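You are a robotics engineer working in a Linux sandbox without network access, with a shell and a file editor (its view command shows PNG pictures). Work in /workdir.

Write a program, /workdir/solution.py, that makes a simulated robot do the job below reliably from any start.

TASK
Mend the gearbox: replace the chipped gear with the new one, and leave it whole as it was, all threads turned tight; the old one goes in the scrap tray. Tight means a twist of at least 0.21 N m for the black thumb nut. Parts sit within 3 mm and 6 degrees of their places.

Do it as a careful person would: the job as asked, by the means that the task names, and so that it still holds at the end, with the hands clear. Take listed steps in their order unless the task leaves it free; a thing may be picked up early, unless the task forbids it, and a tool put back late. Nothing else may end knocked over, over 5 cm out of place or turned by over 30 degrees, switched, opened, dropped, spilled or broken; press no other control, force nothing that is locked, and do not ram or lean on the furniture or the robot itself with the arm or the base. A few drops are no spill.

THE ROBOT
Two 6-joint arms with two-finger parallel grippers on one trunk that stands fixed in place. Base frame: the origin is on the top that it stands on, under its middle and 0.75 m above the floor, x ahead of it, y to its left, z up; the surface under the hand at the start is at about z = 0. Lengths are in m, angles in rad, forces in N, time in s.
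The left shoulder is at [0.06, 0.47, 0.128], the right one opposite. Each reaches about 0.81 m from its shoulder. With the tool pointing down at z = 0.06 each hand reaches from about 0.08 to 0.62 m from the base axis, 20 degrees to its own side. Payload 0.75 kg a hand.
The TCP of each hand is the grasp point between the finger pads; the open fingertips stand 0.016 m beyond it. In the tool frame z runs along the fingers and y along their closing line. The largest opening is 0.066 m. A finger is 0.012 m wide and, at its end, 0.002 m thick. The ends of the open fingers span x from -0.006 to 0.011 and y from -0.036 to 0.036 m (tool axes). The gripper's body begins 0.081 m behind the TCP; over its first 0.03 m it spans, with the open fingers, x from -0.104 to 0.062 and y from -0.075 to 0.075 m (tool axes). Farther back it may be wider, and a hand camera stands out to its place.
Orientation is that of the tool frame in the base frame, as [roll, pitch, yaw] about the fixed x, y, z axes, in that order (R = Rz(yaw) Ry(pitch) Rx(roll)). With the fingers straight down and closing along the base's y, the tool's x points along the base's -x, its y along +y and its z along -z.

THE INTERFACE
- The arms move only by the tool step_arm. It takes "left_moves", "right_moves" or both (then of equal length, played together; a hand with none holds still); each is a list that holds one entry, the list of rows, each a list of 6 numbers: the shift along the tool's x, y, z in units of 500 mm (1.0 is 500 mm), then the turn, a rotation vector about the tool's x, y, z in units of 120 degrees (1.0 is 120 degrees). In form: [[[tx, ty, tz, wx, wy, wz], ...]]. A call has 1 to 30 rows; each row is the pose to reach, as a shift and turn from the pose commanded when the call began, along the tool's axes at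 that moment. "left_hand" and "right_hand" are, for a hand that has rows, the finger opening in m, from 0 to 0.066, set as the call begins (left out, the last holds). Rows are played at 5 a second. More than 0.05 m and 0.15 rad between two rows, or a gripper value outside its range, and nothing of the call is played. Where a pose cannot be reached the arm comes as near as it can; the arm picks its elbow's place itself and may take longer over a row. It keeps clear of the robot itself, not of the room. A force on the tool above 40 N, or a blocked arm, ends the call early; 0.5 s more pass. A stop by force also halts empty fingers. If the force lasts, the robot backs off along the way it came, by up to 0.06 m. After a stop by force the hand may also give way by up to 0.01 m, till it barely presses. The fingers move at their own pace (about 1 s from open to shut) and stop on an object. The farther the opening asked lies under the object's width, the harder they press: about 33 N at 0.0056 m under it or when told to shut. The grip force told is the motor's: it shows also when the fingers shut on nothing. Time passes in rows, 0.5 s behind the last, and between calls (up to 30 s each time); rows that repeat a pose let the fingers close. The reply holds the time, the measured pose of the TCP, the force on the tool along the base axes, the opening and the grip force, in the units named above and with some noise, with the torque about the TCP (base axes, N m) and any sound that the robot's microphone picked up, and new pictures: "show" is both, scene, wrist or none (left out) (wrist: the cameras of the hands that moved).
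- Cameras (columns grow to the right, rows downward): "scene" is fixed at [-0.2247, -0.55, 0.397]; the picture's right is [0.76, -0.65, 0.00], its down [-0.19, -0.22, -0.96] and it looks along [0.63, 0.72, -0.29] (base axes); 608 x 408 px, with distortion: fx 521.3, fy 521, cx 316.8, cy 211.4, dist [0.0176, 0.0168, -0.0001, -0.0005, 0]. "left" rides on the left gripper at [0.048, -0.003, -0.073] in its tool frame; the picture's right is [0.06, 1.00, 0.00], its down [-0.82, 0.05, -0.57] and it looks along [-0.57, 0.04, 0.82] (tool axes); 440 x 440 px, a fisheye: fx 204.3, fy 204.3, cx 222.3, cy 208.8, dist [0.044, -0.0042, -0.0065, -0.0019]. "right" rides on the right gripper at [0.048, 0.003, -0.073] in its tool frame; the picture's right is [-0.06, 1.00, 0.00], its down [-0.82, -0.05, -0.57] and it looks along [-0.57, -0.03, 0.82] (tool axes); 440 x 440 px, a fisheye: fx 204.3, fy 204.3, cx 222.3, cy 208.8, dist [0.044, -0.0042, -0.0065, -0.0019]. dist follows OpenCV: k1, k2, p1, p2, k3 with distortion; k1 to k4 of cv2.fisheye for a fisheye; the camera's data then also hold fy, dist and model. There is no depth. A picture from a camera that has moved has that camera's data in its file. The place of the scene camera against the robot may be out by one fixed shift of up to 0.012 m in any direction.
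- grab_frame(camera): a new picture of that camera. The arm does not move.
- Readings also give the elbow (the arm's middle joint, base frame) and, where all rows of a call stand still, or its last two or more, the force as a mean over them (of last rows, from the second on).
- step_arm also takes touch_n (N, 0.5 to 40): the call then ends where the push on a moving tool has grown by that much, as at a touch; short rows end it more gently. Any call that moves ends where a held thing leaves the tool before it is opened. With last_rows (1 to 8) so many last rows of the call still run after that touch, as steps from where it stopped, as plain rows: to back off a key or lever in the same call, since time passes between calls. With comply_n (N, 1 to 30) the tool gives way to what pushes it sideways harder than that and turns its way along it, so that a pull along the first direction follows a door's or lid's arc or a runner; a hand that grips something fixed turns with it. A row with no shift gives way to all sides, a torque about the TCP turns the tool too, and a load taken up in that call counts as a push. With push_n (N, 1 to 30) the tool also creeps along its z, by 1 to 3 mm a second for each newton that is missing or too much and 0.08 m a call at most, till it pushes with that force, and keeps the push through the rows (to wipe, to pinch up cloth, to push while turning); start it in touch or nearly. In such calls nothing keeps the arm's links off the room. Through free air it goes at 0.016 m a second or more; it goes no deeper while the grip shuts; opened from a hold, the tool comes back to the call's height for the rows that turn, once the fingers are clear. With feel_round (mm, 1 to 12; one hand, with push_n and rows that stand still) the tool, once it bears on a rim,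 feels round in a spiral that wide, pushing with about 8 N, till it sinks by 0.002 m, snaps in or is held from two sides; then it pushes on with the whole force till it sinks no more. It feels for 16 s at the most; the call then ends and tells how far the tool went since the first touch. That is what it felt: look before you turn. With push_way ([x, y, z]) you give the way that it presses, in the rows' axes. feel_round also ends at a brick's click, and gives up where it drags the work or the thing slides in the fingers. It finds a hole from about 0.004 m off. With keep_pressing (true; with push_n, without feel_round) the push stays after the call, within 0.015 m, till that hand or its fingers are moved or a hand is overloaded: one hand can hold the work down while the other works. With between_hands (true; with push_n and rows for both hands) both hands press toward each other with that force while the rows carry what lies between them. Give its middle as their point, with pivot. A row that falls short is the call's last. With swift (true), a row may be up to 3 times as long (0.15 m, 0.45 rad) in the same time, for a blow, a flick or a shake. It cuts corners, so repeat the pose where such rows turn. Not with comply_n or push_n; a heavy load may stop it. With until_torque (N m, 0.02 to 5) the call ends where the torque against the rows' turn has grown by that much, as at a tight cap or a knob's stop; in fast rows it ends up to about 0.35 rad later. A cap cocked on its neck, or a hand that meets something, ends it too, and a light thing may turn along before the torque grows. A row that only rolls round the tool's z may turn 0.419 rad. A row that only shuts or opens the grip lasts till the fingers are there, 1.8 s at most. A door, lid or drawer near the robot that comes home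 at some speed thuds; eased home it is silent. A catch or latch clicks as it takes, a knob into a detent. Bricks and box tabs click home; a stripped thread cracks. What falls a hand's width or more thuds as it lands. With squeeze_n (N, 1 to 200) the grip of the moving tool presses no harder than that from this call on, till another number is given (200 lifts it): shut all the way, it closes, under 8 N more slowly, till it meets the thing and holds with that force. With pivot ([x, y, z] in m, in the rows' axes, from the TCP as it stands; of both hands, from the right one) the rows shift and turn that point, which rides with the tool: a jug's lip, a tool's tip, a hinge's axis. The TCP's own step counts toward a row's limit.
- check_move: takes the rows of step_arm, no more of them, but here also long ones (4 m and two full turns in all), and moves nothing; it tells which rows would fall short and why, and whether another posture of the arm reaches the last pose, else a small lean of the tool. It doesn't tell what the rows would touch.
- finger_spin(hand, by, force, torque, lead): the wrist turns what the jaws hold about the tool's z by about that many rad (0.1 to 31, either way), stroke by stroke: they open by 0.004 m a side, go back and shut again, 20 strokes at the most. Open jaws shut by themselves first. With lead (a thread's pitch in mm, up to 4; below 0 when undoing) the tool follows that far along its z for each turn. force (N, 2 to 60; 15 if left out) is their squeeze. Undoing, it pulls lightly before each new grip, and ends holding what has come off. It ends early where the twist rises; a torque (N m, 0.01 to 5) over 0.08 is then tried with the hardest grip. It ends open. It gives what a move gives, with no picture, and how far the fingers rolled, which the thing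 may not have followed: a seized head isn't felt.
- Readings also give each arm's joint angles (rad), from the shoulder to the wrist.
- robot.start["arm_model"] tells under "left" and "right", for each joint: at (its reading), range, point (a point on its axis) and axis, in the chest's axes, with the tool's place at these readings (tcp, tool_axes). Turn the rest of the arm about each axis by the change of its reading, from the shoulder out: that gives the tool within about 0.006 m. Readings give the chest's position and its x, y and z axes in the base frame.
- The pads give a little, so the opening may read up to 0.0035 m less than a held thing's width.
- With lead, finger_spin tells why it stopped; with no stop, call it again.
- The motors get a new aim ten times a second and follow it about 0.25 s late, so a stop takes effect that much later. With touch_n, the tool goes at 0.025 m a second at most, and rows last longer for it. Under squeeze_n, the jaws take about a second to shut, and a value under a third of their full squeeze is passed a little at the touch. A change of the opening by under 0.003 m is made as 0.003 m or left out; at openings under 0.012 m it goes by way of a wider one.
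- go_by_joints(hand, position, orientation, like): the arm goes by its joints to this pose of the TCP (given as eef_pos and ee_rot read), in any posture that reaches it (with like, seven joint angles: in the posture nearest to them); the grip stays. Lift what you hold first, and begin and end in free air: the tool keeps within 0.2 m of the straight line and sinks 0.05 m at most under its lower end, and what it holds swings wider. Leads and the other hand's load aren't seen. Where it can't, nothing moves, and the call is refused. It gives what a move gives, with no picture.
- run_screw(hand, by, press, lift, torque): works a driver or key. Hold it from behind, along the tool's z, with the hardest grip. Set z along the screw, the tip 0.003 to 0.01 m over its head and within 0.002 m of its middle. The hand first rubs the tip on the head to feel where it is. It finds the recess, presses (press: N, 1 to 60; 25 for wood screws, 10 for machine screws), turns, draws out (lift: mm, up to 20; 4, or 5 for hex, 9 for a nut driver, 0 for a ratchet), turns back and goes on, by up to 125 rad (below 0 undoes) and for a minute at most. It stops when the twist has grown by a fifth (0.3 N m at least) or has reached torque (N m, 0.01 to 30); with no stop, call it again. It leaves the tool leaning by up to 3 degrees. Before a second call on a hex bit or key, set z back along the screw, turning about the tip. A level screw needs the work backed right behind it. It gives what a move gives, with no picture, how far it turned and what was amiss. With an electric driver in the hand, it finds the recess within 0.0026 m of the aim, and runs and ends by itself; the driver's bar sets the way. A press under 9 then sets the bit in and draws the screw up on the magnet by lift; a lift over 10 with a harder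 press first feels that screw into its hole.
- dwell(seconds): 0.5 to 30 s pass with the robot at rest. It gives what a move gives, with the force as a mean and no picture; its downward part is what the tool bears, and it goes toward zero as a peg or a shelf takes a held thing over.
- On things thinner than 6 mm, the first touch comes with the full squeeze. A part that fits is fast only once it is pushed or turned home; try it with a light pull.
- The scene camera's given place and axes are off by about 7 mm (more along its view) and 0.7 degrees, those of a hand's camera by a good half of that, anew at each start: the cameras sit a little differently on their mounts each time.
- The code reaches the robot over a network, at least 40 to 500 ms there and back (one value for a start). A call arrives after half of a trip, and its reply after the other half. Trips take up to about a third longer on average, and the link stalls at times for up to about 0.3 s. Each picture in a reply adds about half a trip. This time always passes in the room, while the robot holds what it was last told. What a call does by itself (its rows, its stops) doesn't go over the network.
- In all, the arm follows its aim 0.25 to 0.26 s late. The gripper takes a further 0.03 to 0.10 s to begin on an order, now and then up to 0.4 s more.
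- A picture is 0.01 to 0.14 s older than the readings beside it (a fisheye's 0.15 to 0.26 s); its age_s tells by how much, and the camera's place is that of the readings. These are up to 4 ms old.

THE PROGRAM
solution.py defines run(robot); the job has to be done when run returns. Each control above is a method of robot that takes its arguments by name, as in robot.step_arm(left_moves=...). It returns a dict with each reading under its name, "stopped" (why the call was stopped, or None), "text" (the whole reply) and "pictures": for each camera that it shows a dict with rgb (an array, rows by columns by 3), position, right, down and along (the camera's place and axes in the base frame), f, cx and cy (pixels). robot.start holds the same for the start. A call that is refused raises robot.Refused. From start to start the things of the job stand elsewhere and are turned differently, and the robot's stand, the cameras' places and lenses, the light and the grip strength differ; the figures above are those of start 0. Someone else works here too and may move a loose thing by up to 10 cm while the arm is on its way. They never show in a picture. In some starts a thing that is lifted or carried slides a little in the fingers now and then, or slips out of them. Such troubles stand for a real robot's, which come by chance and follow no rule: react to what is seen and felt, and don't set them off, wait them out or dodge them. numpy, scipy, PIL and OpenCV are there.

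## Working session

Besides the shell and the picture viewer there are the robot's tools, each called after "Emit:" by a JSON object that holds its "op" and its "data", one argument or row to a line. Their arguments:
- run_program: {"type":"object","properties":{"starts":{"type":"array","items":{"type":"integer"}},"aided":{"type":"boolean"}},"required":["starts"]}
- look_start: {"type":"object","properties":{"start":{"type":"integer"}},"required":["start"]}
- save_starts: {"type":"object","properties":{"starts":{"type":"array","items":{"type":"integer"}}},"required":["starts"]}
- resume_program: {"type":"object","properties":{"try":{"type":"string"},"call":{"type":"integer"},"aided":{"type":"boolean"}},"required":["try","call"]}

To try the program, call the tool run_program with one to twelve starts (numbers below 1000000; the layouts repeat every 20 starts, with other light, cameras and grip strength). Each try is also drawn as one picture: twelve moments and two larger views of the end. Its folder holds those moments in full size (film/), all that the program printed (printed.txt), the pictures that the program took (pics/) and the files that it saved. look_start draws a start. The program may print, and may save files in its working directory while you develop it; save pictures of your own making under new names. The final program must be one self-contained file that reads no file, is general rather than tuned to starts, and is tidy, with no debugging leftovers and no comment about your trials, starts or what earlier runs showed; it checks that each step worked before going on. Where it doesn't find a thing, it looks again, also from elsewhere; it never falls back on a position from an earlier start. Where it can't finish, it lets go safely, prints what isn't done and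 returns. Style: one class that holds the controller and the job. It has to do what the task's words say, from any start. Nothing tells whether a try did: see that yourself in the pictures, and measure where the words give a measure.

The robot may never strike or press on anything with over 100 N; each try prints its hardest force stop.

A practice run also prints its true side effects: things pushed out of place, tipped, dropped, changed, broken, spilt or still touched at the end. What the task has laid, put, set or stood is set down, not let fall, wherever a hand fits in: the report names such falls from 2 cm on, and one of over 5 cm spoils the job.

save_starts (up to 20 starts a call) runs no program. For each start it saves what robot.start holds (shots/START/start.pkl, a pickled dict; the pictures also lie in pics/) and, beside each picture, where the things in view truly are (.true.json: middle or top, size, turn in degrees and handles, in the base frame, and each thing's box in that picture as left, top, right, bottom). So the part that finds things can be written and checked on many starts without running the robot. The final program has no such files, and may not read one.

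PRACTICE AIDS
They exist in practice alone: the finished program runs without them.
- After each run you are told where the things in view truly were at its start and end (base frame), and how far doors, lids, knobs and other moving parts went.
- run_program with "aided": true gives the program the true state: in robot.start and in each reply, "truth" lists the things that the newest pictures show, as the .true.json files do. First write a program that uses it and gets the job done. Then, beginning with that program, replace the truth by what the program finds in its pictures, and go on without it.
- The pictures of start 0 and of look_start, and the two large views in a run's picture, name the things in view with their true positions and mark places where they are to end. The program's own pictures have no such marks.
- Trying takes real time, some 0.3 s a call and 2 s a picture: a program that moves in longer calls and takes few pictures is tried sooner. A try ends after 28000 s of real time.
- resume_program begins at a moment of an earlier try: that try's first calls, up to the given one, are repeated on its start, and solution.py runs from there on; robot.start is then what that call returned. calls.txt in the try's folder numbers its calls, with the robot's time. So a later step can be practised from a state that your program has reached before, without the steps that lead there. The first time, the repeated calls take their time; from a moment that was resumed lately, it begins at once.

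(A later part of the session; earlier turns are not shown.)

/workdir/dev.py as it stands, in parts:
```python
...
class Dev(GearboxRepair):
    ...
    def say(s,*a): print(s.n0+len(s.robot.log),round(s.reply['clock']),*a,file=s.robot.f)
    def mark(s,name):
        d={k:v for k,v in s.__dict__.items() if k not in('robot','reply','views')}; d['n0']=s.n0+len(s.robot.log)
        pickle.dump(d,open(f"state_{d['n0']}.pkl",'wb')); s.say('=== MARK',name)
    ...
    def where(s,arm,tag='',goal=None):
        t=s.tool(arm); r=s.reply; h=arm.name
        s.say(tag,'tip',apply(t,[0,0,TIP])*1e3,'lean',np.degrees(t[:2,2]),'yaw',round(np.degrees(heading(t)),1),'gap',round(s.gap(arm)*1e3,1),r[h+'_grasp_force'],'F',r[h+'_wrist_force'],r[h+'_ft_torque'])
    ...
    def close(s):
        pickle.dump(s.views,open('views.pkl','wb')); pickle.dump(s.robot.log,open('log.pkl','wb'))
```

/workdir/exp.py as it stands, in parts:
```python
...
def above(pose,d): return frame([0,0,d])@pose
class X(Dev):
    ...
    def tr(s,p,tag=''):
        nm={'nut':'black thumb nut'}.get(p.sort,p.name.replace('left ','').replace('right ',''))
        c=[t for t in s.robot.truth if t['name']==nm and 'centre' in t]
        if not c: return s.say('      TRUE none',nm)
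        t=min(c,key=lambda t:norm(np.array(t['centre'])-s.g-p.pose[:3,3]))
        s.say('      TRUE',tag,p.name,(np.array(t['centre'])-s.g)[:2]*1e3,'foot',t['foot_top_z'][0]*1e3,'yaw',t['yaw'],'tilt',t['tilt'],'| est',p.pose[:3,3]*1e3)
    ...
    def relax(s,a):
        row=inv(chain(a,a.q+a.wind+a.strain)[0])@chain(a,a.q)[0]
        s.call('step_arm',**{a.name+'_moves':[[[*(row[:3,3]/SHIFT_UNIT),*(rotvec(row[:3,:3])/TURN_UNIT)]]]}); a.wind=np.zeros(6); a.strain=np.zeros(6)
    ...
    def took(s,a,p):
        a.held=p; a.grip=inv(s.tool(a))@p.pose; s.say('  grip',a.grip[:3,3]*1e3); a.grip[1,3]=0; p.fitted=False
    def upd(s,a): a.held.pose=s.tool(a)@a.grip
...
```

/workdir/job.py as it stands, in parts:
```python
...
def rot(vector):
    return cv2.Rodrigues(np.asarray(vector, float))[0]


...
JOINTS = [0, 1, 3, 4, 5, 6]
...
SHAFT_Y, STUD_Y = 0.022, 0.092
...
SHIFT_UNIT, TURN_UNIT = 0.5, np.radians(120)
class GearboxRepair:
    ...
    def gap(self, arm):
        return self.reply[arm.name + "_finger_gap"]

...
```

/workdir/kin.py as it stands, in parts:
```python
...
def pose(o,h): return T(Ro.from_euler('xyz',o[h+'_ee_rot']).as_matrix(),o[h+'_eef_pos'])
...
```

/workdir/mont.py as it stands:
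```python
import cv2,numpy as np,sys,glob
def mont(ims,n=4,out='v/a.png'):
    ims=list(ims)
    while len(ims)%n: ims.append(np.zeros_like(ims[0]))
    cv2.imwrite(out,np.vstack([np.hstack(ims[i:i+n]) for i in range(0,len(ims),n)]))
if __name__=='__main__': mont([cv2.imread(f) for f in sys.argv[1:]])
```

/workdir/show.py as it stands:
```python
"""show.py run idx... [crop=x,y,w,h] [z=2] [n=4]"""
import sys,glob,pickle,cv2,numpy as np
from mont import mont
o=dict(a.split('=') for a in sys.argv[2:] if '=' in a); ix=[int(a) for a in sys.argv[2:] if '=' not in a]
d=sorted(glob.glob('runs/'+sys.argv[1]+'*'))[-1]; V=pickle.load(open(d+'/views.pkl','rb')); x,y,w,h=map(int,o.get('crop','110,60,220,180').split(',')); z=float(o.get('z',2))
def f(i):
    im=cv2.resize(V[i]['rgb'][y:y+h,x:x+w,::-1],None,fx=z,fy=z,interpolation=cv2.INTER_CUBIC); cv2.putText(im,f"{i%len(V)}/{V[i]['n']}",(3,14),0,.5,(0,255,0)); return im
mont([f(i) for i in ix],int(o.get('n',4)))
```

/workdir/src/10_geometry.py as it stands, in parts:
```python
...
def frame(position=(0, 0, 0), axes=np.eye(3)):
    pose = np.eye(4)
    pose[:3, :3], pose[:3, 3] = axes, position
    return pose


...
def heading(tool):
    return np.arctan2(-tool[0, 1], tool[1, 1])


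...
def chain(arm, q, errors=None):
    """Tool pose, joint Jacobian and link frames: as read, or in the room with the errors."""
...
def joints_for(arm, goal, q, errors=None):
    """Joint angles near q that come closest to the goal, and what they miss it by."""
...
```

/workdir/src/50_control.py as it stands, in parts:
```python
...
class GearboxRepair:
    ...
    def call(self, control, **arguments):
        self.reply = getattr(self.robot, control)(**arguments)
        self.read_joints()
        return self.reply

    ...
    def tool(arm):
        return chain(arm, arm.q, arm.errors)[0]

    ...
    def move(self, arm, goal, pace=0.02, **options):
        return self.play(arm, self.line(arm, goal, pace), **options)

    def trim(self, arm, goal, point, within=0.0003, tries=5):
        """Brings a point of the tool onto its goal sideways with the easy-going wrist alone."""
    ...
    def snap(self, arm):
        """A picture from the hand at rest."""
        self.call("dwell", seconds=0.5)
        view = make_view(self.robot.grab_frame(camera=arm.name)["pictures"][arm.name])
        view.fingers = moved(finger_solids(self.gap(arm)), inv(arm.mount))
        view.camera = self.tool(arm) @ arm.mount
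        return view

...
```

```bash
cd /workdir && sed 's/  */ /g; s/\[ /[/g' runs/006_start9/log.txt | cut -c1-200 | sed -n '/MARK nut1/,$p'
```

```text
172 386 === MARK nut1
172 386 PICK end plate
175 393 hover tip [-0.1 -2.8 128.8] lean [0.4 1.1] yaw -89.9 gap 65.5 0.1 F [5.9, -11.6, 4.2] [0.26, 0.09, 0.05]
175 393 TRUE end plate [0. 0.] foot 101.0 yaw -90.0 tilt 0 | est [0. 0. 101.]
175 393 sight 10 left True 0.92 461 tip [-0.6 -0.4 -0.2] rot [2.8 1.4 -0.4]
177 397 5 tip [0.8 -2.7 101.6] lean [-0. 0.2] yaw -90.0 gap 61.5 0.0 F [6.8, -15.1, 2.2] [0.33, 0.06, 0.02]
178 398 0 tip [-0.3 -2.7 96.6] lean [-0.2 0. ] yaw -90.0 gap 61.5 0.2 F [7.7, -14.8, 2.4] [0.34, 0.07, -0.05]
178 398 trim0 tip [-0.3 -2.7 96.6] lean [-0.2 0. ] yaw -90.0 gap 61.5 0.2 F [7.7, -14.8, 2.4] [0.34, 0.07, -0.05]
179 400 shut tip [-0.1 -2.8 96.3] lean [-0.1 -0. ] yaw -89.9 gap 45.5 32.7 F [7.3, -13.3, 0.8] [0.22, 0.2, 0.0]
181 401 TRUE end plate [0. 0.] foot 101.0 yaw -90.0 tilt 0 | est [0. 0. 101.]
181 401 grip [2.5 -0. 11.1]
182 404 lifted tip [-1. -1.8 137.5] lean [-0.4 0.3] yaw -90.1 gap 45.5 32.4 F [0.1, 1.7, -8.4] [-0.27, -0.22, -0.01]
184 406 TRUE end plate [-1. 1.] foot 143.0 yaw -90.0 tilt 0 | est [-1. 0.8 142.4]
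184 406 PARK end plate
187 414 TRUE end plate [-29. 291.] foot 33.0 yaw -90.0 tilt 1 | est [-29.5 289.2 34. ]
188 416 8 tip [-29.7 285.8 4.4] lean [0. -0.4] yaw -90.0 gap 45.5 32.8 F [2.0, -1.4, 3.6] [0.19, 0.26, 0.0]
 !! 127 step_arm stopped in row 5 (left hand): the force on the tool passed its limit at 52 N (the readings are from after the stop); the commanded pose is now the measured one clock: 418.5|stops so f
189 418 -4 tip [-30.5 285.7 -0.8] lean [0.2 0. ] yaw -90.0 gap 45.5 33.0 F [-3.2, 2.5, 1.0] [-0.21, -0.12, -0.06]
189 418 foot 4.051918434153383 strain [-8.1 22.8 10.4 2.7 -31.4 -10.8]
191 421 opened tip [-32.9 286.4 1.5] lean [-0.2 0.6] yaw -89.9 gap 57.4 0.0 F [1.3, -0.2, -6.2] [-0.24, -0.16, 0.05]
194 425 TRUE end plate [-33. 291.] foot 0.0 yaw -89.0 tilt 0 | est [-30.5 288.2 4.1]
194 425 === MARK end plate
194 425 PICK bronze collar
197 433 hover tip [2.1 -24. 116.3] lean [-0.3 1.4] yaw -89.7 gap 66.1 0.0 F [8.8, -16.1, 3.0] [0.24, 0.12, 0.01]
197 433 TRUE bronze collar [0. -22.] foot 89.0 yaw -90.0 tilt 0 | est [0. -22. 88.6]
197 433 sight 15 left True 0.96 400 tip [-0.5 -0.2 0.4] rot [4. 4.5 1.3]
199 436 5 tip [0.3 -25.6 97.9] lean [0.1 -0.2] yaw -89.9 gap 42.0 0.0 F [9.3, -19.5, 3.3] [0.34, 0.07, 0.04]
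200 438 0 tip [0. -25.1 92.6] lean [0. -0.1] yaw -90.0 gap 42.0 0.0 F [8.8, -18.3, 3.4] [0.31, 0.09, 0.04]
200 438 trim0 tip [0. -25.1 92.6] lean [0. -0.1] yaw -90.0 gap 42.0 0.0 F [8.8, -18.3, 3.4] [0.31, 0.09, 0.04]
201 439 shut tip [0.2 -24.9 92.6] lean [-0.1 -0.3] yaw -90.2 gap 24.9 33.3 F [7.8, -15.5, 0.4] [0.17, 0.06, 0.01]
203 440 TRUE bronze collar [0. -22.] foot 89.0 yaw -88.0 tilt 0 | est [0. -22. 88.6]
203 440 grip [2.9 -0.3 19.8]
204 444 lifted tip [-0.5 -24.2 143.4] lean [-0.1 -0.3] yaw -90.3 gap 24.9 32.9 F [-7.7, 16.2, -7.6] [-0.29, -0.16, 0.0]
206 445 TRUE bronze collar [-1. -22.] foot 140.0 yaw -89.0 tilt 0 | est [-0.5 -21.3 139.6]
206 445 PARK bronze collar
209 453 TRUE bronze collar [-100. 260.] foot 33.0 yaw -88.0 tilt 1 | est [-100.9 258.2 31.8]
210 456 8 tip [-99.5 256.8 12.6] lean [0.1 0. ] yaw -90.2 gap 24.9 32.8 F [0.7, -2.3, 4.2] [0.23, 0.23, 0.08]
211 457 -4 tip [-99.7 255.4 2.3] lean [-0. -0.3] yaw -90.2 gap 24.9 33.2 F [-0.4, 0.7, 16.4] [0.38, 0.29, -0.04]
211 457 foot -1.526139530897773 strain [-0. 5.3 5.9 -4.2 -7.6 6. ]
213 460 opened tip [-101.1 254.1 2.5] lean [-0.1 -0.4] yaw -90.3 gap 36.8 0.1 F [-1.4, -0.5, -0.5] [0.06, -0.02, -0.04]
216 464 TRUE bronze collar [-99. 259.] foot 0.0 yaw -88.0 tilt 0 | est [-99.7 258.3 -1.5]
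216 464 === MARK bronze collar
216 464 PICK hub gear
219 472 hover tip [0.7 19.1 108.5] lean [-0.4 0.9] yaw -89.8 gap 65.8 0.1 F [1.5, -0.8, 3.4] [0.23, 0.2, 0.0]
219 472 TRUE hub gear [0. 22.] foot 76.0 yaw -90.0 tilt 0 | est [0. 22. 75.5]
219 472 sight 20 left True 0.94 482 tip [-0.2 -0.5 -0.2] rot [4.1 3.5 1.5]
221 475 5 tip [-1.1 18.9 84.5] lean [-0. -0.4] yaw -90.4 gap 65.8 0.0 F [6.8, -14.7, 1.7] [0.29, 0.08, 0.04]
222 476 0 tip [-0.3 18.4 79.3] lean [0. -0.3] yaw -90.1 gap 65.8 0.0 F [0.8, -0.1, 3.5] [0.27, 0.18, -0.03]
227 482 trim5 tip [0.8 18.1 76.5] lean [0.4 -0.1] yaw -89.9 gap 65.8 0.0 F [2.4, -3.8, 3.7] [0.25, 0.2, 0.02]
228 483 shut tip [0.1 17.5 76.3] lean [0.5 -0.1] yaw -90.0 gap 52.8 32.9 F [-0.3, -1.4, 4.4] [0.15, 0.2, 0.01]
230 485 TRUE hub gear [0. 22.] foot 75.0 yaw -89.0 tilt 0 | est [0. 22. 75.5]
230 485 grip [4.2 0. 16.5]
231 488 lifted tip [0.3 18.4 138.8] lean [0.2 0.5] yaw -89.9 gap 52.8 32.0 F [-0.6, 1.0, -8.4] [-0.32, -0.11, -0.01]
233 490 TRUE hub gear [0. 22.] foot 139.0 yaw -89.0 tilt 1 | est [0.3 22.6 138.4]
233 490 PARK hub gear
236 499 TRUE hub gear [50. 369.] foot 30.0 yaw -89.0 tilt 1 | est [49.3 367.4 30.6]
237 501 8 tip [50.3 363.5 8.4] lean [-0.2 -0. ] yaw -90.2 gap 52.8 33.0 F [2.4, -0.5, 2.5] [0.07, 0.28, 0.07]
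238 503 -4 tip [50. 366. -0.3] lean [0. -0.1] yaw -90.2 gap 52.8 33.0 F [-0.3, -2.7, 16.3] [0.16, 0.24, -0.02]
238 503 foot -0.7795031994254943 strain [2.1 9.4 2.3 -3.2 -10.5 7.4]
240 505 opened tip [50.3 367. 0. ] lean [0.1 -0.1] yaw -90.3 gap 65.0 0.0 F [3.7, -1.1, -2.0] [-0.05, 0.01, 0.03]
243 509 TRUE hub gear [51. 372.] foot 0.0 yaw -90.0 tilt 0 | est [50. 370.2 -0.8]
243 509 === MARK hub gear
243 509 PICK nineteen-tooth gear
247 519 hover tip [0.4 -24.7 111.6] lean [0.3 0.3] yaw -90.3 gap 65.0 0.0 F [9.4, -17.7, 3.7] [0.27, 0.1, 0.03]
247 519 TRUE nineteen-tooth gear [0. -22.] foot 76.0 yaw 99.0 tilt 0 | est [0. -22. 75.5]
247 519 sight 25 left True 0.96 397 tip [-0.1 -0.3 0.4] rot [3.1 4.8 0.2]
249 523 5 tip [-0.6 -24.3 83.8] lean [-0. -0.2] yaw -89.9 gap 58.0 0.0 F [0.6, -2.4, 3.2] [0.14, 0.14, 0.0]
250 524 0 tip [0.3 -24.5 78.4] lean [-0.1 0.1] yaw -89.8 gap 58.0 0.0 F [-0.1, 0.7, 2.7] [0.26, 0.17, 0.06]
252 526 trim2 tip [-0. -24.6 75.6] lean [-0.3 0.3] yaw -90.1 gap 58.0 0.1 F [1.8, -2.3, 2.9] [0.33, 0.07, -0.05]
253 528 shut tip [0. -24.8 75.5] lean [-0.3 0.2] yaw -90.0 gap 40.6 32.4 F [0.4, 0.7, 3.7] [0.0, 0.16, 0.04]
255 530 TRUE nineteen-tooth gear [0. -22.] foot 76.0 yaw 99.0 tilt 0 | est [0. -22. 75.5]
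255 530 grip [2.8 -0. 16.1]
 !! 194 step_arm stopped in row 7 (left hand): the held thing left the tool; the commanded pose is now the measured one clock: 532.6|stops so far: 1, the hardest at 52 N|stopped in row 7 (left hand): 
256 533 lifted tip [0.1 -24.6 108.7] lean [-0.4 0.4] yaw -89.9 gap 14.8 32.8 F [3.8, -8.4, 4.0] [0.3, 0.09, 0.02]
258 534 TRUE nineteen-tooth gear [0. -22.] foot 76.0 yaw 99.0 tilt 0 | est [0.1 -21.8 108.7]
258 534 PARK nineteen-tooth gear
 !! 197 step_arm stopped in row 5 (left hand): the force on the tool passed its limit at 40 N (the readings are from after the stop); the commanded pose is now the measured one clock: 536.3|stops so f
261 538 TRUE nineteen-tooth gear [0. -22.] foot 76.0 yaw 99.0 tilt 0 | est [0.2 -22. 109.1]
 !! 200 step_arm stopped in row 4 (left hand): the force on the tool passed its limit at 40 N (the readings are from after the stop); the commanded pose is now the measured one clock: 539.8|stops so f
262 540 8 tip [-0. -24.7 108.5] lean [-1. 0.4] yaw -90.5 gap 14.8 32.5 F [-6.9, 14.9, -3.9] [-0.53, -0.44, -0.11]
 !! 201 step_arm stopped in row 6 (left hand): the force on the tool passed its limit at 40 N (the readings are from after the stop); the commanded pose is now the measured one clock: 541.9|stops so f
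263 542 -4 tip [-0.1 -24.5 108.6] lean [-0.6 -1.4] yaw -90.5 gap 14.8 32.4 F [-1.6, 6.3, -0.2] [-0.34, -0.15, -0.06]
263 542 foot 108.47656382922196 strain [-123.5 -189.9 400. -14.5 -180.7 -121.9]
```

```bash
cd /workdir && cat > a6.py <<'EOF'
import pickle,sys
from dev import *
def series(logs,arm,start_pose):
    C=start_pose.copy(); out=[]; q=arm.zero.copy(); qc=q.copy(); n=0
    for name,k,o in logs:
        n+=1
        if arm.name+'_eef_pos' not in o: continue
        M=frame(o[arm.name+'_eef_pos'],Rotation.from_euler('xyz',o[arm.name+'_ee_rot']).as_matrix())
        q=np.array(o[arm.name+'_joint angles'])[JOINTS]; q=(q+joints_for(arm,M,q)[0])/2
        rows=k.get(arm.name+'_moves')
        if rows:
            r=np.array(rows[0][-1]); C=C@frame(r[:3]*.5,rot(r[3:]*TURN_UNIT))
            if o['stopped']: C=M
        qc=joints_for(arm,C,q)[0]; J=chain(arm,q)[1]
        tau=-J.T@np.r_[o[arm.name+'_wrist_force'],o[arm.name+'_ft_torque']]
        out.append((n,bool(rows),q,qc,tau,o['clock']))
    return out
if __name__=='__main__':
    st=pickle.load(open('runs/004_start9/state_62.pkl','rb')); a=st['arms']['left']
    logs=pickle.load(open('runs/004_start9/log.pkl','rb'))[:62]+pickle.load(open('runs/006_start9/log.pkl','rb'))
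    S=series(logs,a,a.tool)
    for lo,hi in ((1,188),(190,255)):
        T=[s for s in S if lo<=s[0]<=hi and s[1]]
        E=np.array([s[3]-s[2] for s in T]); tau=np.array([s[4] for s in T])
        for j in range(6):
            k,b=np.polyfit(E[:,j],tau[:,j],1); print(lo,j+1,'K',round(k,1),'e0',round(-b/k*1e3,1),'res Nm',np.std(tau[:,j]-k*E[:,j]-b).round(3),'tau pct',np.percentile(tau[:,j],[5,50,95]).round(2).tolist())
    prev=None
    for s in S:
        if s[1] and (217<=s[0]<=256 or 65<s[0]<72):
            print(s[0],'dcmd',(s[3]-prev[3])*1e3,'dq',(s[2]-prev[2])*1e3,'e',(s[3]-s[2])*1e3)
        prev=s
EOF
python3 a6.py | sed 's/  */ /g'
```

```text
1 1 K 20.5 e0 1.0 res Nm 0.296 tau pct [-0.56, -0.04, 0.43]
1 2 K 31.1 e0 -2.5 res Nm 1.544 tau pct [-2.2, 0.09, 1.86]
1 3 K 244.9 e0 -1.4 res Nm 1.362 tau pct [-4.4, 0.64, 4.16]
1 4 K 3.3 e0 4.3 res Nm 0.133 tau pct [-0.24, -0.0, 0.19]
1 5 K -102.1 e0 -0.1 res Nm 1.354 tau pct [-2.78, 0.17, 2.75]
1 6 K 2.2 e0 -4.1 res Nm 0.031 tau pct [-0.05, 0.01, 0.07]
190 1 K 54.4 e0 -0.0 res Nm 0.319 tau pct [-0.78, -0.01, 0.4]
190 2 K 16.4 e0 -50.0 res Nm 1.61 tau pct [-1.87, 1.12, 2.09]
190 3 K 279.4 e0 -3.1 res Nm 1.448 tau pct [-2.44, 1.22, 5.16]
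190 4 K 12.1 e0 3.3 res Nm 0.134 tau pct [-0.19, 0.01, 0.25]
190 5 K -116.3 e0 4.5 res Nm 1.611 tau pct [-1.82, 0.19, 3.89]
190 6 K 2.2 e0 -3.6 res Nm 0.032 tau pct [-0.06, -0.0, 0.06]
66 dcmd [ 8.7 8.9 43.9 -3.8 -49.3 9.8] dq [ 2. 3.4 39. -0.2 -42.9 3. ] e [ 4.4 14.8 6. -1.8 -4.9 0.3]
67 dcmd [ 1.6 12.4 35.7 -3.6 -46.5 0.9] dq [ 0.1 10.1 38.7 -0.2 -51.9 -1.6] e [ 5.8 17.1 2.9 -5.2 0.4 2.8]
68 dcmd [ 1.5 6. 8.7 -3.4 -10. 2.5] dq [ 3. 7.9 5.3 -7.2 -4.3 -0. ] e [ 4.3 15.1 6.3 -1.4 -5.3 5.4]
69 dcmd [ -0.9 -14.1 -9.3 -3.1 8.2 -5.6] dq [ 0. 1. 2. -1. 5. -0.1] e [ 3.4 0. -5.1 -3.4 -2. -0.1]
70 dcmd [ 0.1 -0.4 0.7 -0.8 -1.2 -1894.5] dq [ 4.3 -1. -0.2 -5. -1.6 -1883.1] e [ -0.8 0.6 -4.2 0.8 -1.6 -11.5]
71 dcmd [-0. -0. -0. -3.3 -6.4 3.7] dq [ 0.4 -0.6 -0.9 -3.8 -5.4 -6.7] e [-1.2 1.1 -3.3 1.3 -2.7 -1.2]
217 dcmd [ 97.2 737.7 -1212.2 2.5 522.3 105.7] dq [ 94.4 724.3 -1235.1 2.8 538.5 101.3] e [ 0.7 1.3 12.5 6.8 -12. -5. ]
220 dcmd [ 0.5 -40.7 54.5 0.9 -63.5 -10.1] dq [ 0.5 -0.8 51.5 0.6 -60.6 -4.1] e [ 0.3 -38.3 14. 7.6 -13.6 -10.3]
221 dcmd [ 0.1 0.4 31.2 0.1 -40.7 -0.1] dq [ 0.3 -5.6 39.9 3.9 -48.4 -7. ] e [ 0.1 -32.3 5.2 3.8 -5.9 -3.5]
222 dcmd [ 0.1 43.1 1. -5.6 -6.6 13.4] dq [ 0.1 8.3 3.7 -2.5 -10. 5.6] e [ 0.2 2.5 2.5 0.7 -2.5 4.3]
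223 dcmd [-0. 0. -0. -2. 6.4 1.8] dq [ 0.5 -0. 0.7 -8.4 -1.7 11.9] e [-0.3 2.6 1.8 7.2 5.6 -5.7]
224 dcmd [ 0. -0. -0. 5.2 2.1 -13.1] dq [ 0.6 3.5 0.9 6.1 6. -15. ] e [-1. -0.9 0.8 6.3 1.7 -3.8]
225 dcmd [-0. 0. -0. -3.7 -9.4 11.7] dq [-0.1 -0.4 1. -1.4 -2.8 7.1] e [-0.9 -0.6 -0.1 4. -4.9 0.9]
226 dcmd [ 0. -0. -0. -1. -3.1 0. ] dq [ 0.3 0.8 -0.4 -0.2 0.1 0.8] e [-1.2 -1.4 0.3 3.3 -8.1 0. ]
227 dcmd [ 0. 0. 0. -1.3 -2.9 0. ] dq [ 0.1 0.7 -0.3 -3.2 -8.7 1.7] e [-1.3 -2.1 0.6 5.2 -2.4 -1.6]
228 dcmd [ 0. -0. 0. -0. -0. -0.] dq [ 2.2 0.5 0.1 -1.2 -1.1 0.3] e [-3.6 -2.6 0.6 6.4 -1.3 -1.9]
231 dcmd [ -1.2 -62. -183.5 2.3 211.8 -3.8] dq [ -0.7 -26.2 -168.1 0.4 203.8 0.3] e [ -4.1 -38.4 -15.8 8.4 6.7 -6. ]
234 dcmd [-795.4 -459.6 1136.2 20.4 -628.7 -802.1] dq [-799. -506.3 1121. 30.8 -623.2 -806. ] e [-0.5 7.6 2.5 -2. -0.7 -1.9]
237 dcmd [ 14.7 55.3 26. -34.1 -77.4 22.2] dq [ 15.7 59.9 20.4 -31.7 -74. 22.4] e [-1.7 2. 7.2 -4.4 -2.6 -1.3]
238 dcmd [-11.3 26.7 18.9 -2.7 -48. -0.1] dq [ -8.2 17.3 16.7 0.5 -37.5 -7.4] e [ -4.8 11.5 9.4 -7.5 -13.1 5.9]
239 dcmd [ 0.5 -25.4 -8.3 4.2 13. -10.6] dq [-0.8 -1.2 0.3 3.3 -0.4 -6.2] e [ -3.5 -12.7 0.8 -6.7 0.3 1.6]
240 dcmd [-0. 0. -0. 0. 0. -0.] dq [-2. -0.4 0.3 -5.2 -0. 2. ] e [ -1.5 -12.3 0.5 -1.5 0.3 -0.4]
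241 dcmd [ 0.2 -98.6 -51.7 2.1 132.4 -3.8] dq [ -0.7 -92.9 -40.2 4.9 123.7 -3.8] e [ -0.6 -18.1 -11. -4.3 9. -0.5]
244 dcmd [ 832.5 694.9 -1329.5 6.8 656.2 836.9] dq [ 828.3 711.6 -1341. -1.5 667.5 835.5] e [ 3.6 -33.4 3.8 3.8 -6.4 1.1]
245 dcmd [ 2.1 -19.5 27.8 7. -32.1 -8.1] dq [ 3.9 -15.9 25.8 0.1 -33.2 -5.3] e [ 1.8 -37. 5.8 10.8 -5.3 -1.6]
248 dcmd [ -6.8 0.1 49.9 6.6 -52.7 8.8] dq [ -2.1 -2.2 43.6 10.1 -51.1 4.6] e [ -3.1 -33.3 10.3 7.3 -5.6 2.5]
249 dcmd [ 0.4 37.3 41. -5.3 -41.3 -7.6] dq [ -0.3 0.8 51.8 -1.9 -48. -0.2] e [-2.4 3.2 -0.5 3.9 1.1 -4.9]
250 dcmd [ 0. 8.7 2.3 -2.1 -8.5 -1.3] dq [-1.1 9.3 1.7 -0.8 -6.2 0.1] e [-1.2 2.7 0.2 2.5 -1.2 -6.4]
251 dcmd [ 0. 0. -0. 3.1 -1.4 -2.6] dq [-0. 6.1 -1.7 -0.2 0.6 -5. ] e [-1.2 -3.4 1.8 5.9 -3.2 -3.9]
252 dcmd [-0. -0. -0. 1.9 -1.6 7.4] dq [-0. -0.1 0.4 1.7 -0.5 0.9] e [-1.2 -3.3 1.4 6.1 -4.3 2.6]
253 dcmd [ 0. -0. 0. -0. -0. -0.] dq [ 0.1 0.2 -0.1 0. -1.1 1.6] e [-1.3 -3.5 1.4 6.1 -3.3 0.9]
256 dcmd [ 1.2 -4.5 -98.2 -5. 111.2 0.9] dq [ -0.3 -7.5 -97.4 1.1 108.4 2.2] e [ 0.3 -0.4 0.6 -0.1 -0.3 0.6]
```

```bash
cd /workdir
cat > solution.py <<'EOF'
import sys; sys.path.insert(0,'/workdir')
from exp import *
def run(robot):
    s=X(robot,'/workdir/runs/006_start9/state_243.pkl'); s.n0=255
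    try:
        a=s.arms['left']; p=s.parts[5]; Y=-np.pi/2
        def raw(d=(0,0,0),r=(0,0,0),n=1,**k):
            R=s.tool(a)[:3,:3].T
            s.call('step_arm',left_moves=[[[*(R@d/.5),*(R@r/TURN_UNIT)]]*n],**k)
        s.took(a,p)
        for i in range(7):
            raw([0,0,.008]); s.where(a,'up'); s.upd(a); s.snap(a); s.tr(p)
        s.mark('x')
    finally: s.close()
EOF
```

```text
(no output)
```

Emit:
{"op": "resume_program", "data": {
  "try": "006_start9",
  "call": 255,
  "aided": true
}}

```text
start 9: the program ran to its end; ended at 552 s after 21 calls; force stops 1, the hardest at 49 N; side effects: gear right4 is still touched; picture: runs/007_start9/film.png
truly, at the start (base frame, m): twenty-eight-tooth gear middle [0.29, -0.002, 0.043], turned 96.0 degrees; sixteen-tooth gear middle [0.29, 0.042, 0.043], turned -90.0 degrees; new gear middle [0.464, 0.286, 0.007], turned -129.0 degrees; nineteen-tooth gear middle [0.29, 0.042, 0.056], turned -90.0 degrees; twenty-two-tooth gear middle [0.29, -0.002, 0.069], turned 98.0 degrees; twenty-two-tooth gear middle [0.29, 0.042, 0.069], turned -90.0 degrees; nineteen-tooth gear middle [0.29, -0.002, 0.082], turned 99.0 degrees; hub gear middle [0.29, 0.042, 0.088], turned -90.0 degrees; bronze collar middle [0.29, -0.002, 0.095], turned -90.0 degrees; end plate middle [0.29, 0.02, 0.106], turned -90.0 degrees; black thumb nut middle [0.29, 0.112, 0.118], turned -90.0 degrees; black thumb nut middle [0.29, -0.072, 0.118], turned -90.0 degrees; chipped gear middle [0.29, -0.002, 0.056], turned 97.0 degrees; scrap tray top [0.366, -0.236, 0.004], turned -77.0 degrees; scrap tray middle [0.366, -0.236, 0.016], turned -77.0 degrees; packing card middle [0.36, 0.28, 0.003], turned -87.0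 degrees
truly, at the end (base frame, m): twenty-eight-tooth gear middle [0.29, -0.002, 0.043], turned 96.0 degrees; sixteen-tooth gear middle [0.29, 0.042, 0.043], turned -90.0 degrees; new gear middle [0.464, 0.286, 0.007], turned -129.0 degrees; nineteen-tooth gear middle [0.29, 0.042, 0.056], turned -90.0 degrees; twenty-two-tooth gear middle [0.29, -0.002, 0.069], turned 98.0 degrees; twenty-two-tooth gear middle [0.29, 0.042, 0.069], turned -90.0 degrees; nineteen-tooth gear middle [0.289, 0.0, 0.126], turned 99.0 degrees; hub gear middle [0.342, 0.396, 0.013], turned -90.0 degrees; bronze collar middle [0.192, 0.279, 0.006], turned -89.0 degrees; end plate middle [0.258, 0.311, 0.005], turned -91.0 degrees; black thumb nut middle [0.181, 0.221, 0.008], turned -154.0 degrees; black thumb nut middle [0.208, -0.201, 0.008], turned -104.0 degrees; chipped gear middle [0.29, -0.002, 0.056], turned 97.0 degrees; scrap tray top [0.366, -0.236, 0.004], turned -77.0 degrees; scrap tray middle [0.366, -0.236, 0.016], turned -77.0 degrees; leaflet middle [0.597, 0.003, 0.133], turned -93.0 degrees
```

```bash
cd /workdir && cat > lg.sh <<'EOF'
sed 's/  */ /g; s/\[ /[/g; s/ \]/]/g' $(ls -d /workdir/runs/$1* | tail -1)/log.txt | cut -c1-${2:-170}
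EOF
chmod +x lg.sh; ./lg.sh 007
```

```text
255 531 grip [3.2 -0.4 17.7]
256 532 up tip [-0.4 -24.9 77.3] lean [-0.2 0.2] yaw -90.0 gap 40.6 33.4 F [-4.9, 10.7, -5.7] [-0.43, -0.1, -0.03]
258 534 TRUE nineteen-tooth gear [0. -22.] foot 76.0 yaw 100.0 tilt 0 | est [-0.4 -21.7 75.6]
259 535 up tip [0.1 -24.9 83.3] lean [-0.2 0.3] yaw -90.0 gap 40.6 32.8 F [-3.4, 8.9, -6.5] [-0.4, -0.19, -0.01]
261 536 TRUE nineteen-tooth gear [0. -22.] foot 83.0 yaw 100.0 tilt 0 | est [0. -21.7 81.6]
262 538 up tip [0.3 -24.7 89.6] lean [-0.4 0.5] yaw -90.0 gap 40.6 33.0 F [-4.5, 8.1, -7.4] [-0.35, -0.22, 0.04]
264 539 TRUE nineteen-tooth gear [0. -22.] foot 89.0 yaw 100.0 tilt 0 | est [0.3 -21.5 87.9]
265 541 up tip [0.2 -24.8 97.8] lean [-0.5 0.6] yaw -90.0 gap 40.6 32.2 F [-4.6, 9.7, -8.1] [-0.36, -0.16, 0.03]
267 542 TRUE nineteen-tooth gear [0. -22.] foot 97.0 yaw 100.0 tilt 1 | est [0.2 -21.6 96.1]
268 544 up tip [0.5 -24.9 104.6] lean [-0.4 0.6] yaw -90.1 gap 40.6 32.7 F [-0.9, 6.1, -8.0] [-0.4, -0.23, 0.01]
270 545 TRUE nineteen-tooth gear [0. -22.] foot 103.0 yaw 99.0 tilt 1 | est [0.5 -21.7 102.9]
271 547 up tip [0.4 -24.6 111.] lean [-0.4 0.7] yaw -90.1 gap 40.6 33.3 F [-1.4, 4.4, -8.8] [-0.43, -0.23, -0.03]
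273 548 TRUE nineteen-tooth gear [0. -22.] foot 109.0 yaw 99.0 tilt 1 | est [0.4 -21.4 109.3]
274 550 up tip [-0.6 -22.4 120.3] lean [-0.7 1.2] yaw -90.1 gap 40.6 32.1 F [-4.3, 11.2, -5.6] [-0.26, -0.19, 0.02]
276 551 TRUE nineteen-tooth gear [-1. -20.] foot 119.0 yaw 99.0 tilt 1 | est [-0.7 -19.2 118.7]
276 551 === MARK x
```

```bash
cd /workdir && python3 show.py 006 2 3 4 12 13 14 17 18 19 22 23 24 crop=100,70,240,240 z=1.6 n=4
```

```text
(no output)
```

View /workdir/v/a.png

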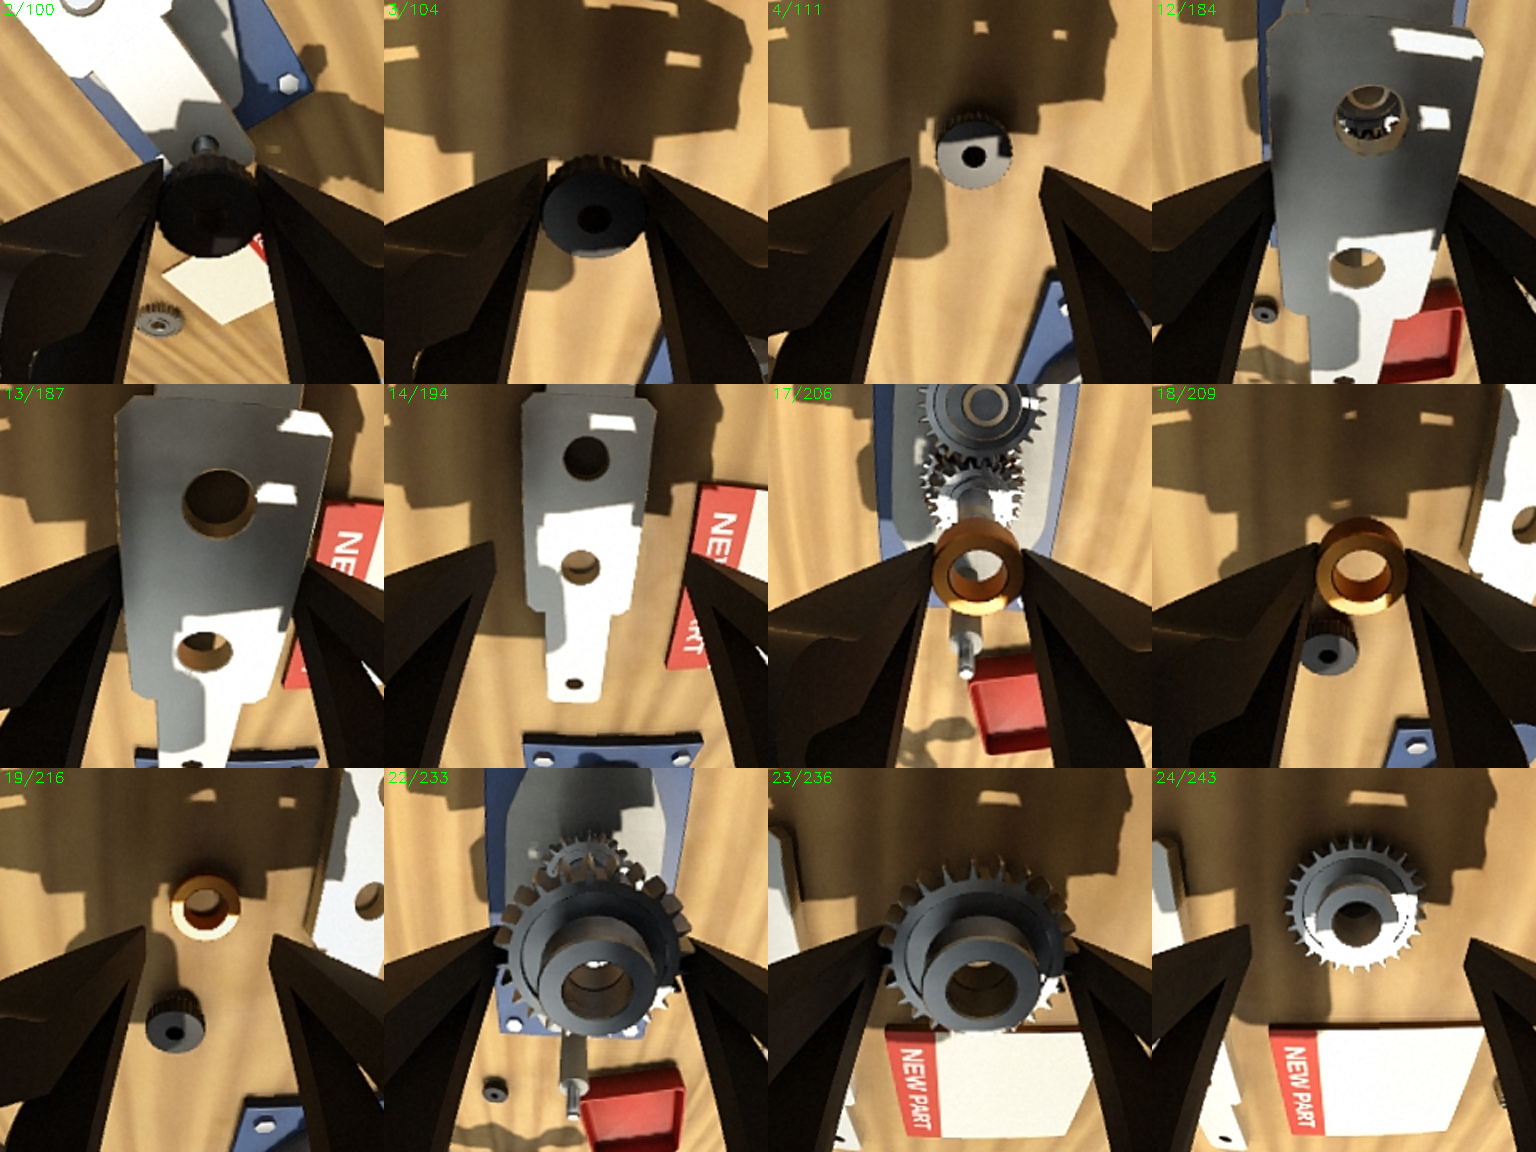

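```bash
cd /workdir && cat >> exp.py <<'EOF'
    def raw(s,a,d=(0,0,0),r=(0,0,0),n=1,**k):
        R=s.tool(a)[:3,:3].T
        s.call('step_arm',**{a.name+'_moves':[[[*(R@d/.5),*(R@r/TURN_UNIT)]]*n]},**k)
    def at(s,a,tag):
        s.upd(a); p=a.held; r=s.reply; s.say(tag,'part',(p.pose[:3,3]-p.seat[:3,3]*[1,1,0])*1e3,'tilt',np.degrees(p.pose[:2,2]),'yaw',round(np.degrees(heading(s.tool(a))),1),'gap',round(s.gap(a)*1e3,1),'F',r[a.name+'_wrist_force'],r[a.name+'_ft_torque'][2])
EOF
sed -i "s/'|'.join(l for l in o\['text'\].split('\\\\n') if not l.startswith(('left_','right_','chest','left joints','right joints')))/'|'.join(l for l in o['text'].split('\\\\n') if not l.startswith(('left_','right_','chest','left joints','right joints','clock','stop')))/" dev.py
cat > solution.py <<'EOF'
import sys; sys.path.insert(0,'/workdir')
from exp import *
def run(robot):
    s=X(robot,'/workdir/runs/006_start9/state_243.pkl'); s.n0=255
    try:
        a=s.arms['left']; p=s.parts[5]; Y=-np.pi/2
        s.took(a,p); T=s.tool(a)
        s.move(a,above(T,.018),.004); s.at(a,'up'); s.relax(a); s.at(a,'relaxed')
        for ax in (0,1):
            for d in (1,1,1,-1,-1,-1):
                s.raw(a,np.eye(3)[ax]*.003*d,n=3); s.at(a,f'side{ax} {d}')
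        s.move(a,above(T,.045),.004); s.at(a,'out')
        for off in [(0,0),(1.5,0),(0,1.5),(3,0),(0,-3)]:
            s.say('OFFSET',off)
            G=frame([off[0]*1e-3,-SHAFT_Y+off[1]*1e-3,.116])@inv(a.grip); s.move(a,G,.004); s.at(a,' moved'); s.relax(a); s.at(a,' relaxed'); s.trim(a,G,a.grip[:3,3],.0004); s.at(a,' trimmed')
            for i in range(2): s.raw(a,n=5,push_n=3); s.at(a,' pushed')
            if p.pose[2,3]>.105: s.snap(a); s.raw(a,n=5,push_n=6,feel_round=4); s.at(a,' felt')
            s.snap(a); s.tr(p); a.wind=np.zeros(6); a.strain=np.zeros(6)
            s.move(a,frame([0,-SHAFT_Y,.122])@inv(a.grip),.004); s.at(a,' out')
    finally: s.close()
EOF
```

```text
(no output)
```

Emit:
{"op": "resume_program", "data": {
  "try": "006_start9",
  "call": 255,
  "aided": true
}}

```text
start 9: the program ran to its end; ended at 663 s after 81 calls; force stops 0; side effects: gear right4 is still touched; picture: runs/008_start9/film.png
truly, at the start (base frame, m): twenty-eight-tooth gear middle [0.29, -0.002, 0.043], turned 96.0 degrees; sixteen-tooth gear middle [0.29, 0.042, 0.043], turned -90.0 degrees; new gear middle [0.464, 0.286, 0.007], turned -129.0 degrees; nineteen-tooth gear middle [0.29, 0.042, 0.056], turned -90.0 degrees; twenty-two-tooth gear middle [0.29, -0.002, 0.069], turned 98.0 degrees; twenty-two-tooth gear middle [0.29, 0.042, 0.069], turned -90.0 degrees; nineteen-tooth gear middle [0.29, -0.002, 0.082], turned 99.0 degrees; hub gear middle [0.29, 0.042, 0.088], turned -90.0 degrees; bronze collar middle [0.29, -0.002, 0.095], turned -90.0 degrees; end plate middle [0.29, 0.02, 0.106], turned -90.0 degrees; black thumb nut middle [0.29, 0.112, 0.118], turned -90.0 degrees; black thumb nut middle [0.29, -0.072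, 0.118], turned -90.0 degrees; chipped gear middle [0.29, -0.002, 0.056], turned 97.0 degrees; scrap tray top [0.366, -0.236, 0.004], turned -77.0 degrees; scrap tray middle [0.366, -0.236, 0.016], turned -77.0 degrees; packing card middle [0.36, 0.28, 0.003], turned -87.0 degrees
truly, at the end (base frame, m): twenty-eight-tooth gear middle [0.29, -0.002, 0.043], turned 96.0 degrees; sixteen-tooth gear middle [0.29, 0.042, 0.043], turned -90.0 degrees; new gear middle [0.464, 0.286, 0.007], turned -129.0 degrees; nineteen-tooth gear middle [0.29, 0.042, 0.056], turned -90.0 degrees; twenty-two-tooth gear middle [0.29, -0.002, 0.069], turned 98.0 degrees; twenty-two-tooth gear middle [0.29, 0.042, 0.069], turned -90.0 degrees; nineteen-tooth gear middle [0.29, -0.004, 0.127], turned 100.0 degrees; hub gear middle [0.342, 0.396, 0.013], turned -90.0 degrees; bronze collar middle [0.192, 0.279, 0.006], turned -89.0 degrees; end plate middle [0.258, 0.311, 0.005], turned -91.0 degrees; black thumb nut middle [0.181, 0.221, 0.008], turned -154.0 degrees; black thumb nut middle [0.208, -0.201, 0.008], turned -104.0 degrees; chipped gear middle [0.29, -0.002, 0.056], turned 97.0 degrees; scrap tray top [0.366, -0.236, 0.004], turned -77.0 degrees; scrap tray middle [0.366, -0.236, 0.016], turned -77.0 degrees; leaflet middle [0.597, 0.003, 0.133], turned -93.0 degrees
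```

```bash
cd /workdir && ./lg.sh 008 330
```

```text
255 531 grip [3.2 -0.4 17.7]
256 533 up part [-0.3 0.2 83.6] tilt [0.1 -0.3] yaw -90.0 gap 40.6 F [-4.0, 8.9, -6.4] -0.06
257 534 relaxed part [-0.3 0.3 77.4] tilt [0.1 -0.3] yaw -89.8 gap 40.6 F [3.0, -7.4, 5.0] -0.02
258 535 side0 1 part [0.1 0.5 75.4] tilt [0.2 -0.4] yaw -89.7 gap 40.6 F [-6.0, 7.1, 1.6] -0.01
259 537 side0 1 part [-0.1 0.4 75.7] tilt [0.4 -0.5] yaw -89.8 gap 40.6 F [-10.2, 14.3, 0.0] 0.03
260 538 side0 1 part [0.3 0.2 75.5] tilt [0.7 -0.8] yaw -89.9 gap 40.6 F [-12.1, 15.5, -0.1] 0.03
261 540 side0 -1 part [0.4 0.2 75.4] tilt [0.7 -0.8] yaw -89.9 gap 40.6 F [-3.9, 0.4, 6.3] -0.01
262 541 side0 -1 part [0.4 0.2 75.7] tilt [0.7 -0.7] yaw -89.8 gap 40.6 F [4.5, -11.8, 13.0] -0.06
263 543 side0 -1 part [0. 0.1 75.7] tilt [0.4 -0.5] yaw -89.7 gap 40.6 F [3.6, -9.2, 10.4] -0.04
264 544 side1 1 part [-0.2 0.5 75.5] tilt [0.4 -0.5] yaw -89.8 gap 40.6 F [8.7, -21.4, 11.2] 0.05
265 546 side1 1 part [-0.2 0.4 75.4] tilt [0.2 0.1] yaw -89.9 gap 40.6 F [10.7, -27.0, 10.4] 0.05
266 547 side1 1 part [0. 0.9 75.5] tilt [0. 0.6] yaw -90.1 gap 40.6 F [13.2, -31.7, 10.4] -0.03
267 549 side1 -1 part [0.1 1. 75.5] tilt [0. 0.5] yaw -90.1 gap 40.6 F [4.2, -11.1, 1.0] -0.06
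268 550 side1 -1 part [-0. 1.3 75.4] tilt [0.3 -0.] yaw -90.0 gap 40.6 F [-4.9, 6.7, -3.4] -0.06
269 552 side1 -1 part [0.1 1.1 75.8] tilt [0.6 -0.7] yaw -89.9 gap 40.6 F [-6.7, 14.2, -1.5] -0.05
270 555 out part [0.4 1.3 108.2] tilt [0.5 -1.4] yaw -89.6 gap 40.6 F [-2.0, 3.8, -7.4] -0.04
270 555 OFFSET (0, 0)
271 556 moved part [0. 1.1 110.6] tilt [0.2 -0.9] yaw -89.8 gap 40.6 F [9.5, -19.7, 2.1] 0.08
272 557 relaxed part [-0. 1.2 110.1] tilt [0.1 -0.9] yaw -89.8 gap 40.6 F [3.2, -6.0, -0.4] 0.0
277 562 trimmed part [0.3 0.6 110.6] tilt [0.1 -0.8] yaw -90.1 gap 40.6 F [-4.0, 12.1, -4.7] -0.01
278 564 pushed part [-0. 0.7 106.5] tilt [0.2 -0.8] yaw -90.0 gap 40.6 F [1.9, -1.1, 7.4] 0.02
279 566 pushed part [0.3 0.6 104.2] tilt [0.3 -0.6] yaw -89.9 gap 40.6 F [1.4, -1.8, 7.6] 0.03
281 568 TRUE nineteen-tooth gear [0. -22.] foot 104.0 yaw 100.0 tilt 1 | est [0.3 -21.4 104.2]
282 570 out part [0.5 0.5 108.] tilt [0.2 -0.6] yaw -89.7 gap 40.6 F [-0.8, 7.4, -8.7] -0.01
282 570 OFFSET (1.5, 0)
283 571 moved part [0.9 -1.8 118.6] tilt [-0.1 0.5] yaw -89.7 gap 40.6 F [-0.9, 2.1, -7.1] -0.02
284 572 relaxed part [-0.1 -2.7 119.2] tilt [-0. 0.6] yaw -89.8 gap 40.6 F [1.9, -4.6, -1.1] 0.01
289 578 trimmed part [1. 0.3 121.3] tilt [-0.6 -0.2] yaw -90.0 gap 40.6 F [-1.2, 5.0, -5.9] -0.01
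290 580 pushed part [1.5 -1.3 114.7] tilt [-0.8 0.3] yaw -90.0 gap 40.6 F [5.7, -12.8, 4.3] -0.01
291 582 pushed part [0.9 -0. 112.] tilt [-0.8 0.1] yaw -90.0 gap 40.6 F [2.1, -6.1, 4.2] 0.0
 !! 39 step_arm stopped in row 5 (left hand): it sank and bears again, or is held from two sides; the commanded pose is now the measured one the left tool went since the first touch: [-0.0004, 0.001, -0.0366]
294 591 felt part [0.2 0.5 75.2] tilt [-1.1 1.1] yaw -89.4 gap 40.6 F [2.1, -3.2, 1.7] -0.04
296 592 TRUE nineteen-tooth gear [0. -22.] foot 75.0 yaw 101.0 tilt 1 | est [0.2 -21.5 75.2]
297 596 out part [0.4 0.4 117.6] tilt [0. -0.1] yaw -90.1 gap 40.6 F [-8.3, 17.0, -6.5] 0.01
297 596 OFFSET (0, 1.5)
298 597 moved part [0. 0.8 118.] tilt [0.2 -0.2] yaw -89.9 gap 40.6 F [5.2, -10.6, 1.2] -0.04
299 598 relaxed part [-0. 1. 121.4] tilt [0.1 -0.3] yaw -89.9 gap 40.6 F [-5.7, 14.8, -7.6] 0.01
301 600 trimmed part [-0.1 1.1 121.3] tilt [0.2 -0.3] yaw -89.9 gap 40.6 F [6.0, -11.5, 4.5] 0.02
302 602 pushed part [-0. 1. 109.5] tilt [0.1 -0.2] yaw -89.9 gap 40.6 F [5.5, -13.3, 3.7] 0.01
303 604 pushed part [-0.1 0.8 99.2] tilt [0.1 -0.] yaw -89.9 gap 40.6 F [5.1, -10.5, 3.2] -0.01
305 605 TRUE nineteen-tooth gear [0. -22.] foot 99.0 yaw 100.0 tilt 2 | est [-0.1 -21.2 99.2]
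306 608 out part [0.1 1.5 120.3] tilt [0.1 -0.4] yaw -89.9 gap 40.6 F [-6.1, 14.1, -6.6] 0.0
306 608 OFFSET (3, 0)
307 609 moved part [2.5 1.6 113.3] tilt [0.3 -0.9] yaw -90.0 gap 40.6 F [-2.2, 4.5, 2.1] 0.0
308 610 relaxed part [3. 1.4 113.2] tilt [0.3 -0.7] yaw -90.0 gap 40.6 F [1.8, -3.8, 1.6] 0.01
313 616 trimmed part [3. -0.4 113.1] tilt [0.2 -0.3] yaw -90.1 gap 40.6 F [0.2, -0.6, 0.0] -0.04
314 617 pushed part [3.5 -1.3 112.7] tilt [-0.1 0.1] yaw -90.1 gap 40.6 F [5.7, -13.0, 10.9] -0.03
315 619 pushed part [3.6 -1.5 113.] tilt [-0.1 0.2] yaw -90.1 gap 40.6 F [6.8, -14.0, 13.1] 0.01
 !! 63 step_arm stopped in row 5 (left hand): it sank and bears again, or is held from two sides; the commanded pose is now the measured one the left tool went since the first touch: [-0.0038, 0.0027, -0.038]
318 631 felt part [-0.5 1. 74.6] tilt [-0.5 0.8] yaw -89.8 gap 40.6 F [-0.2, -1.4, 0.5] -0.04
320 632 TRUE nineteen-tooth gear [0. -22.] foot 76.0 yaw 100.0 tilt 0 | est [-0.5 -21. 74.6]
321 636 out part [0.8 -0. 117.7] tilt [0. -0.3] yaw -89.8 gap 40.6 F [-8.3, 19.0, -6.1] 0.0
321 636 OFFSET (0, -3)
322 637 moved part [0.8 -2. 117.7] tilt [-0. -0.1] yaw -90.1 gap 40.6 F [-4.9, 12.6, -3.0] 0.02
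323 638 relaxed part [0.8 -2.2 121.1] tilt [-0. -0.] yaw -90.2 gap 40.6 F [-0.5, 0.4, 1.0] 0.02
328 643 trimmed part [-0.5 -2.7 120.1] tilt [0.4 0.1] yaw -90.2 gap 40.6 F [-0.2, 0.7, -0.9] 0.05
329 645 pushed part [-0.4 -3. 112.6] tilt [0.3 0.2] yaw -90.2 gap 40.6 F [6.3, -14.8, 11.4] 0.04
330 647 pushed part [-0.3 -3.2 112.4] tilt [0.3 0.4] yaw -90.2 gap 40.6 F [5.9, -14.3, 11.8] 0.04
 !! 78 step_arm stopped in row 5 (left hand): it sank and bears again, or is held from two sides; the commanded pose is now the measured one the left tool went since the first touch: [-0.0001, 0.0044, -0.01]
333 659 felt part [0.4 0.5 102.7] tilt [-1. 2.5] yaw -90.1 gap 40.6 F [-0.9, 2.2, -0.4] 0.0
335 660 TRUE nineteen-tooth gear [0. -22.] foot 102.0 yaw 100.0 tilt 5 | est [0.4 -21.5 102.7]
336 663 out part [-0. -0.5 118.5] tilt [0.1 -0.3] yaw -90.0 gap 40.6 F [-7.3, 17.8, -6.0] -0.01
```

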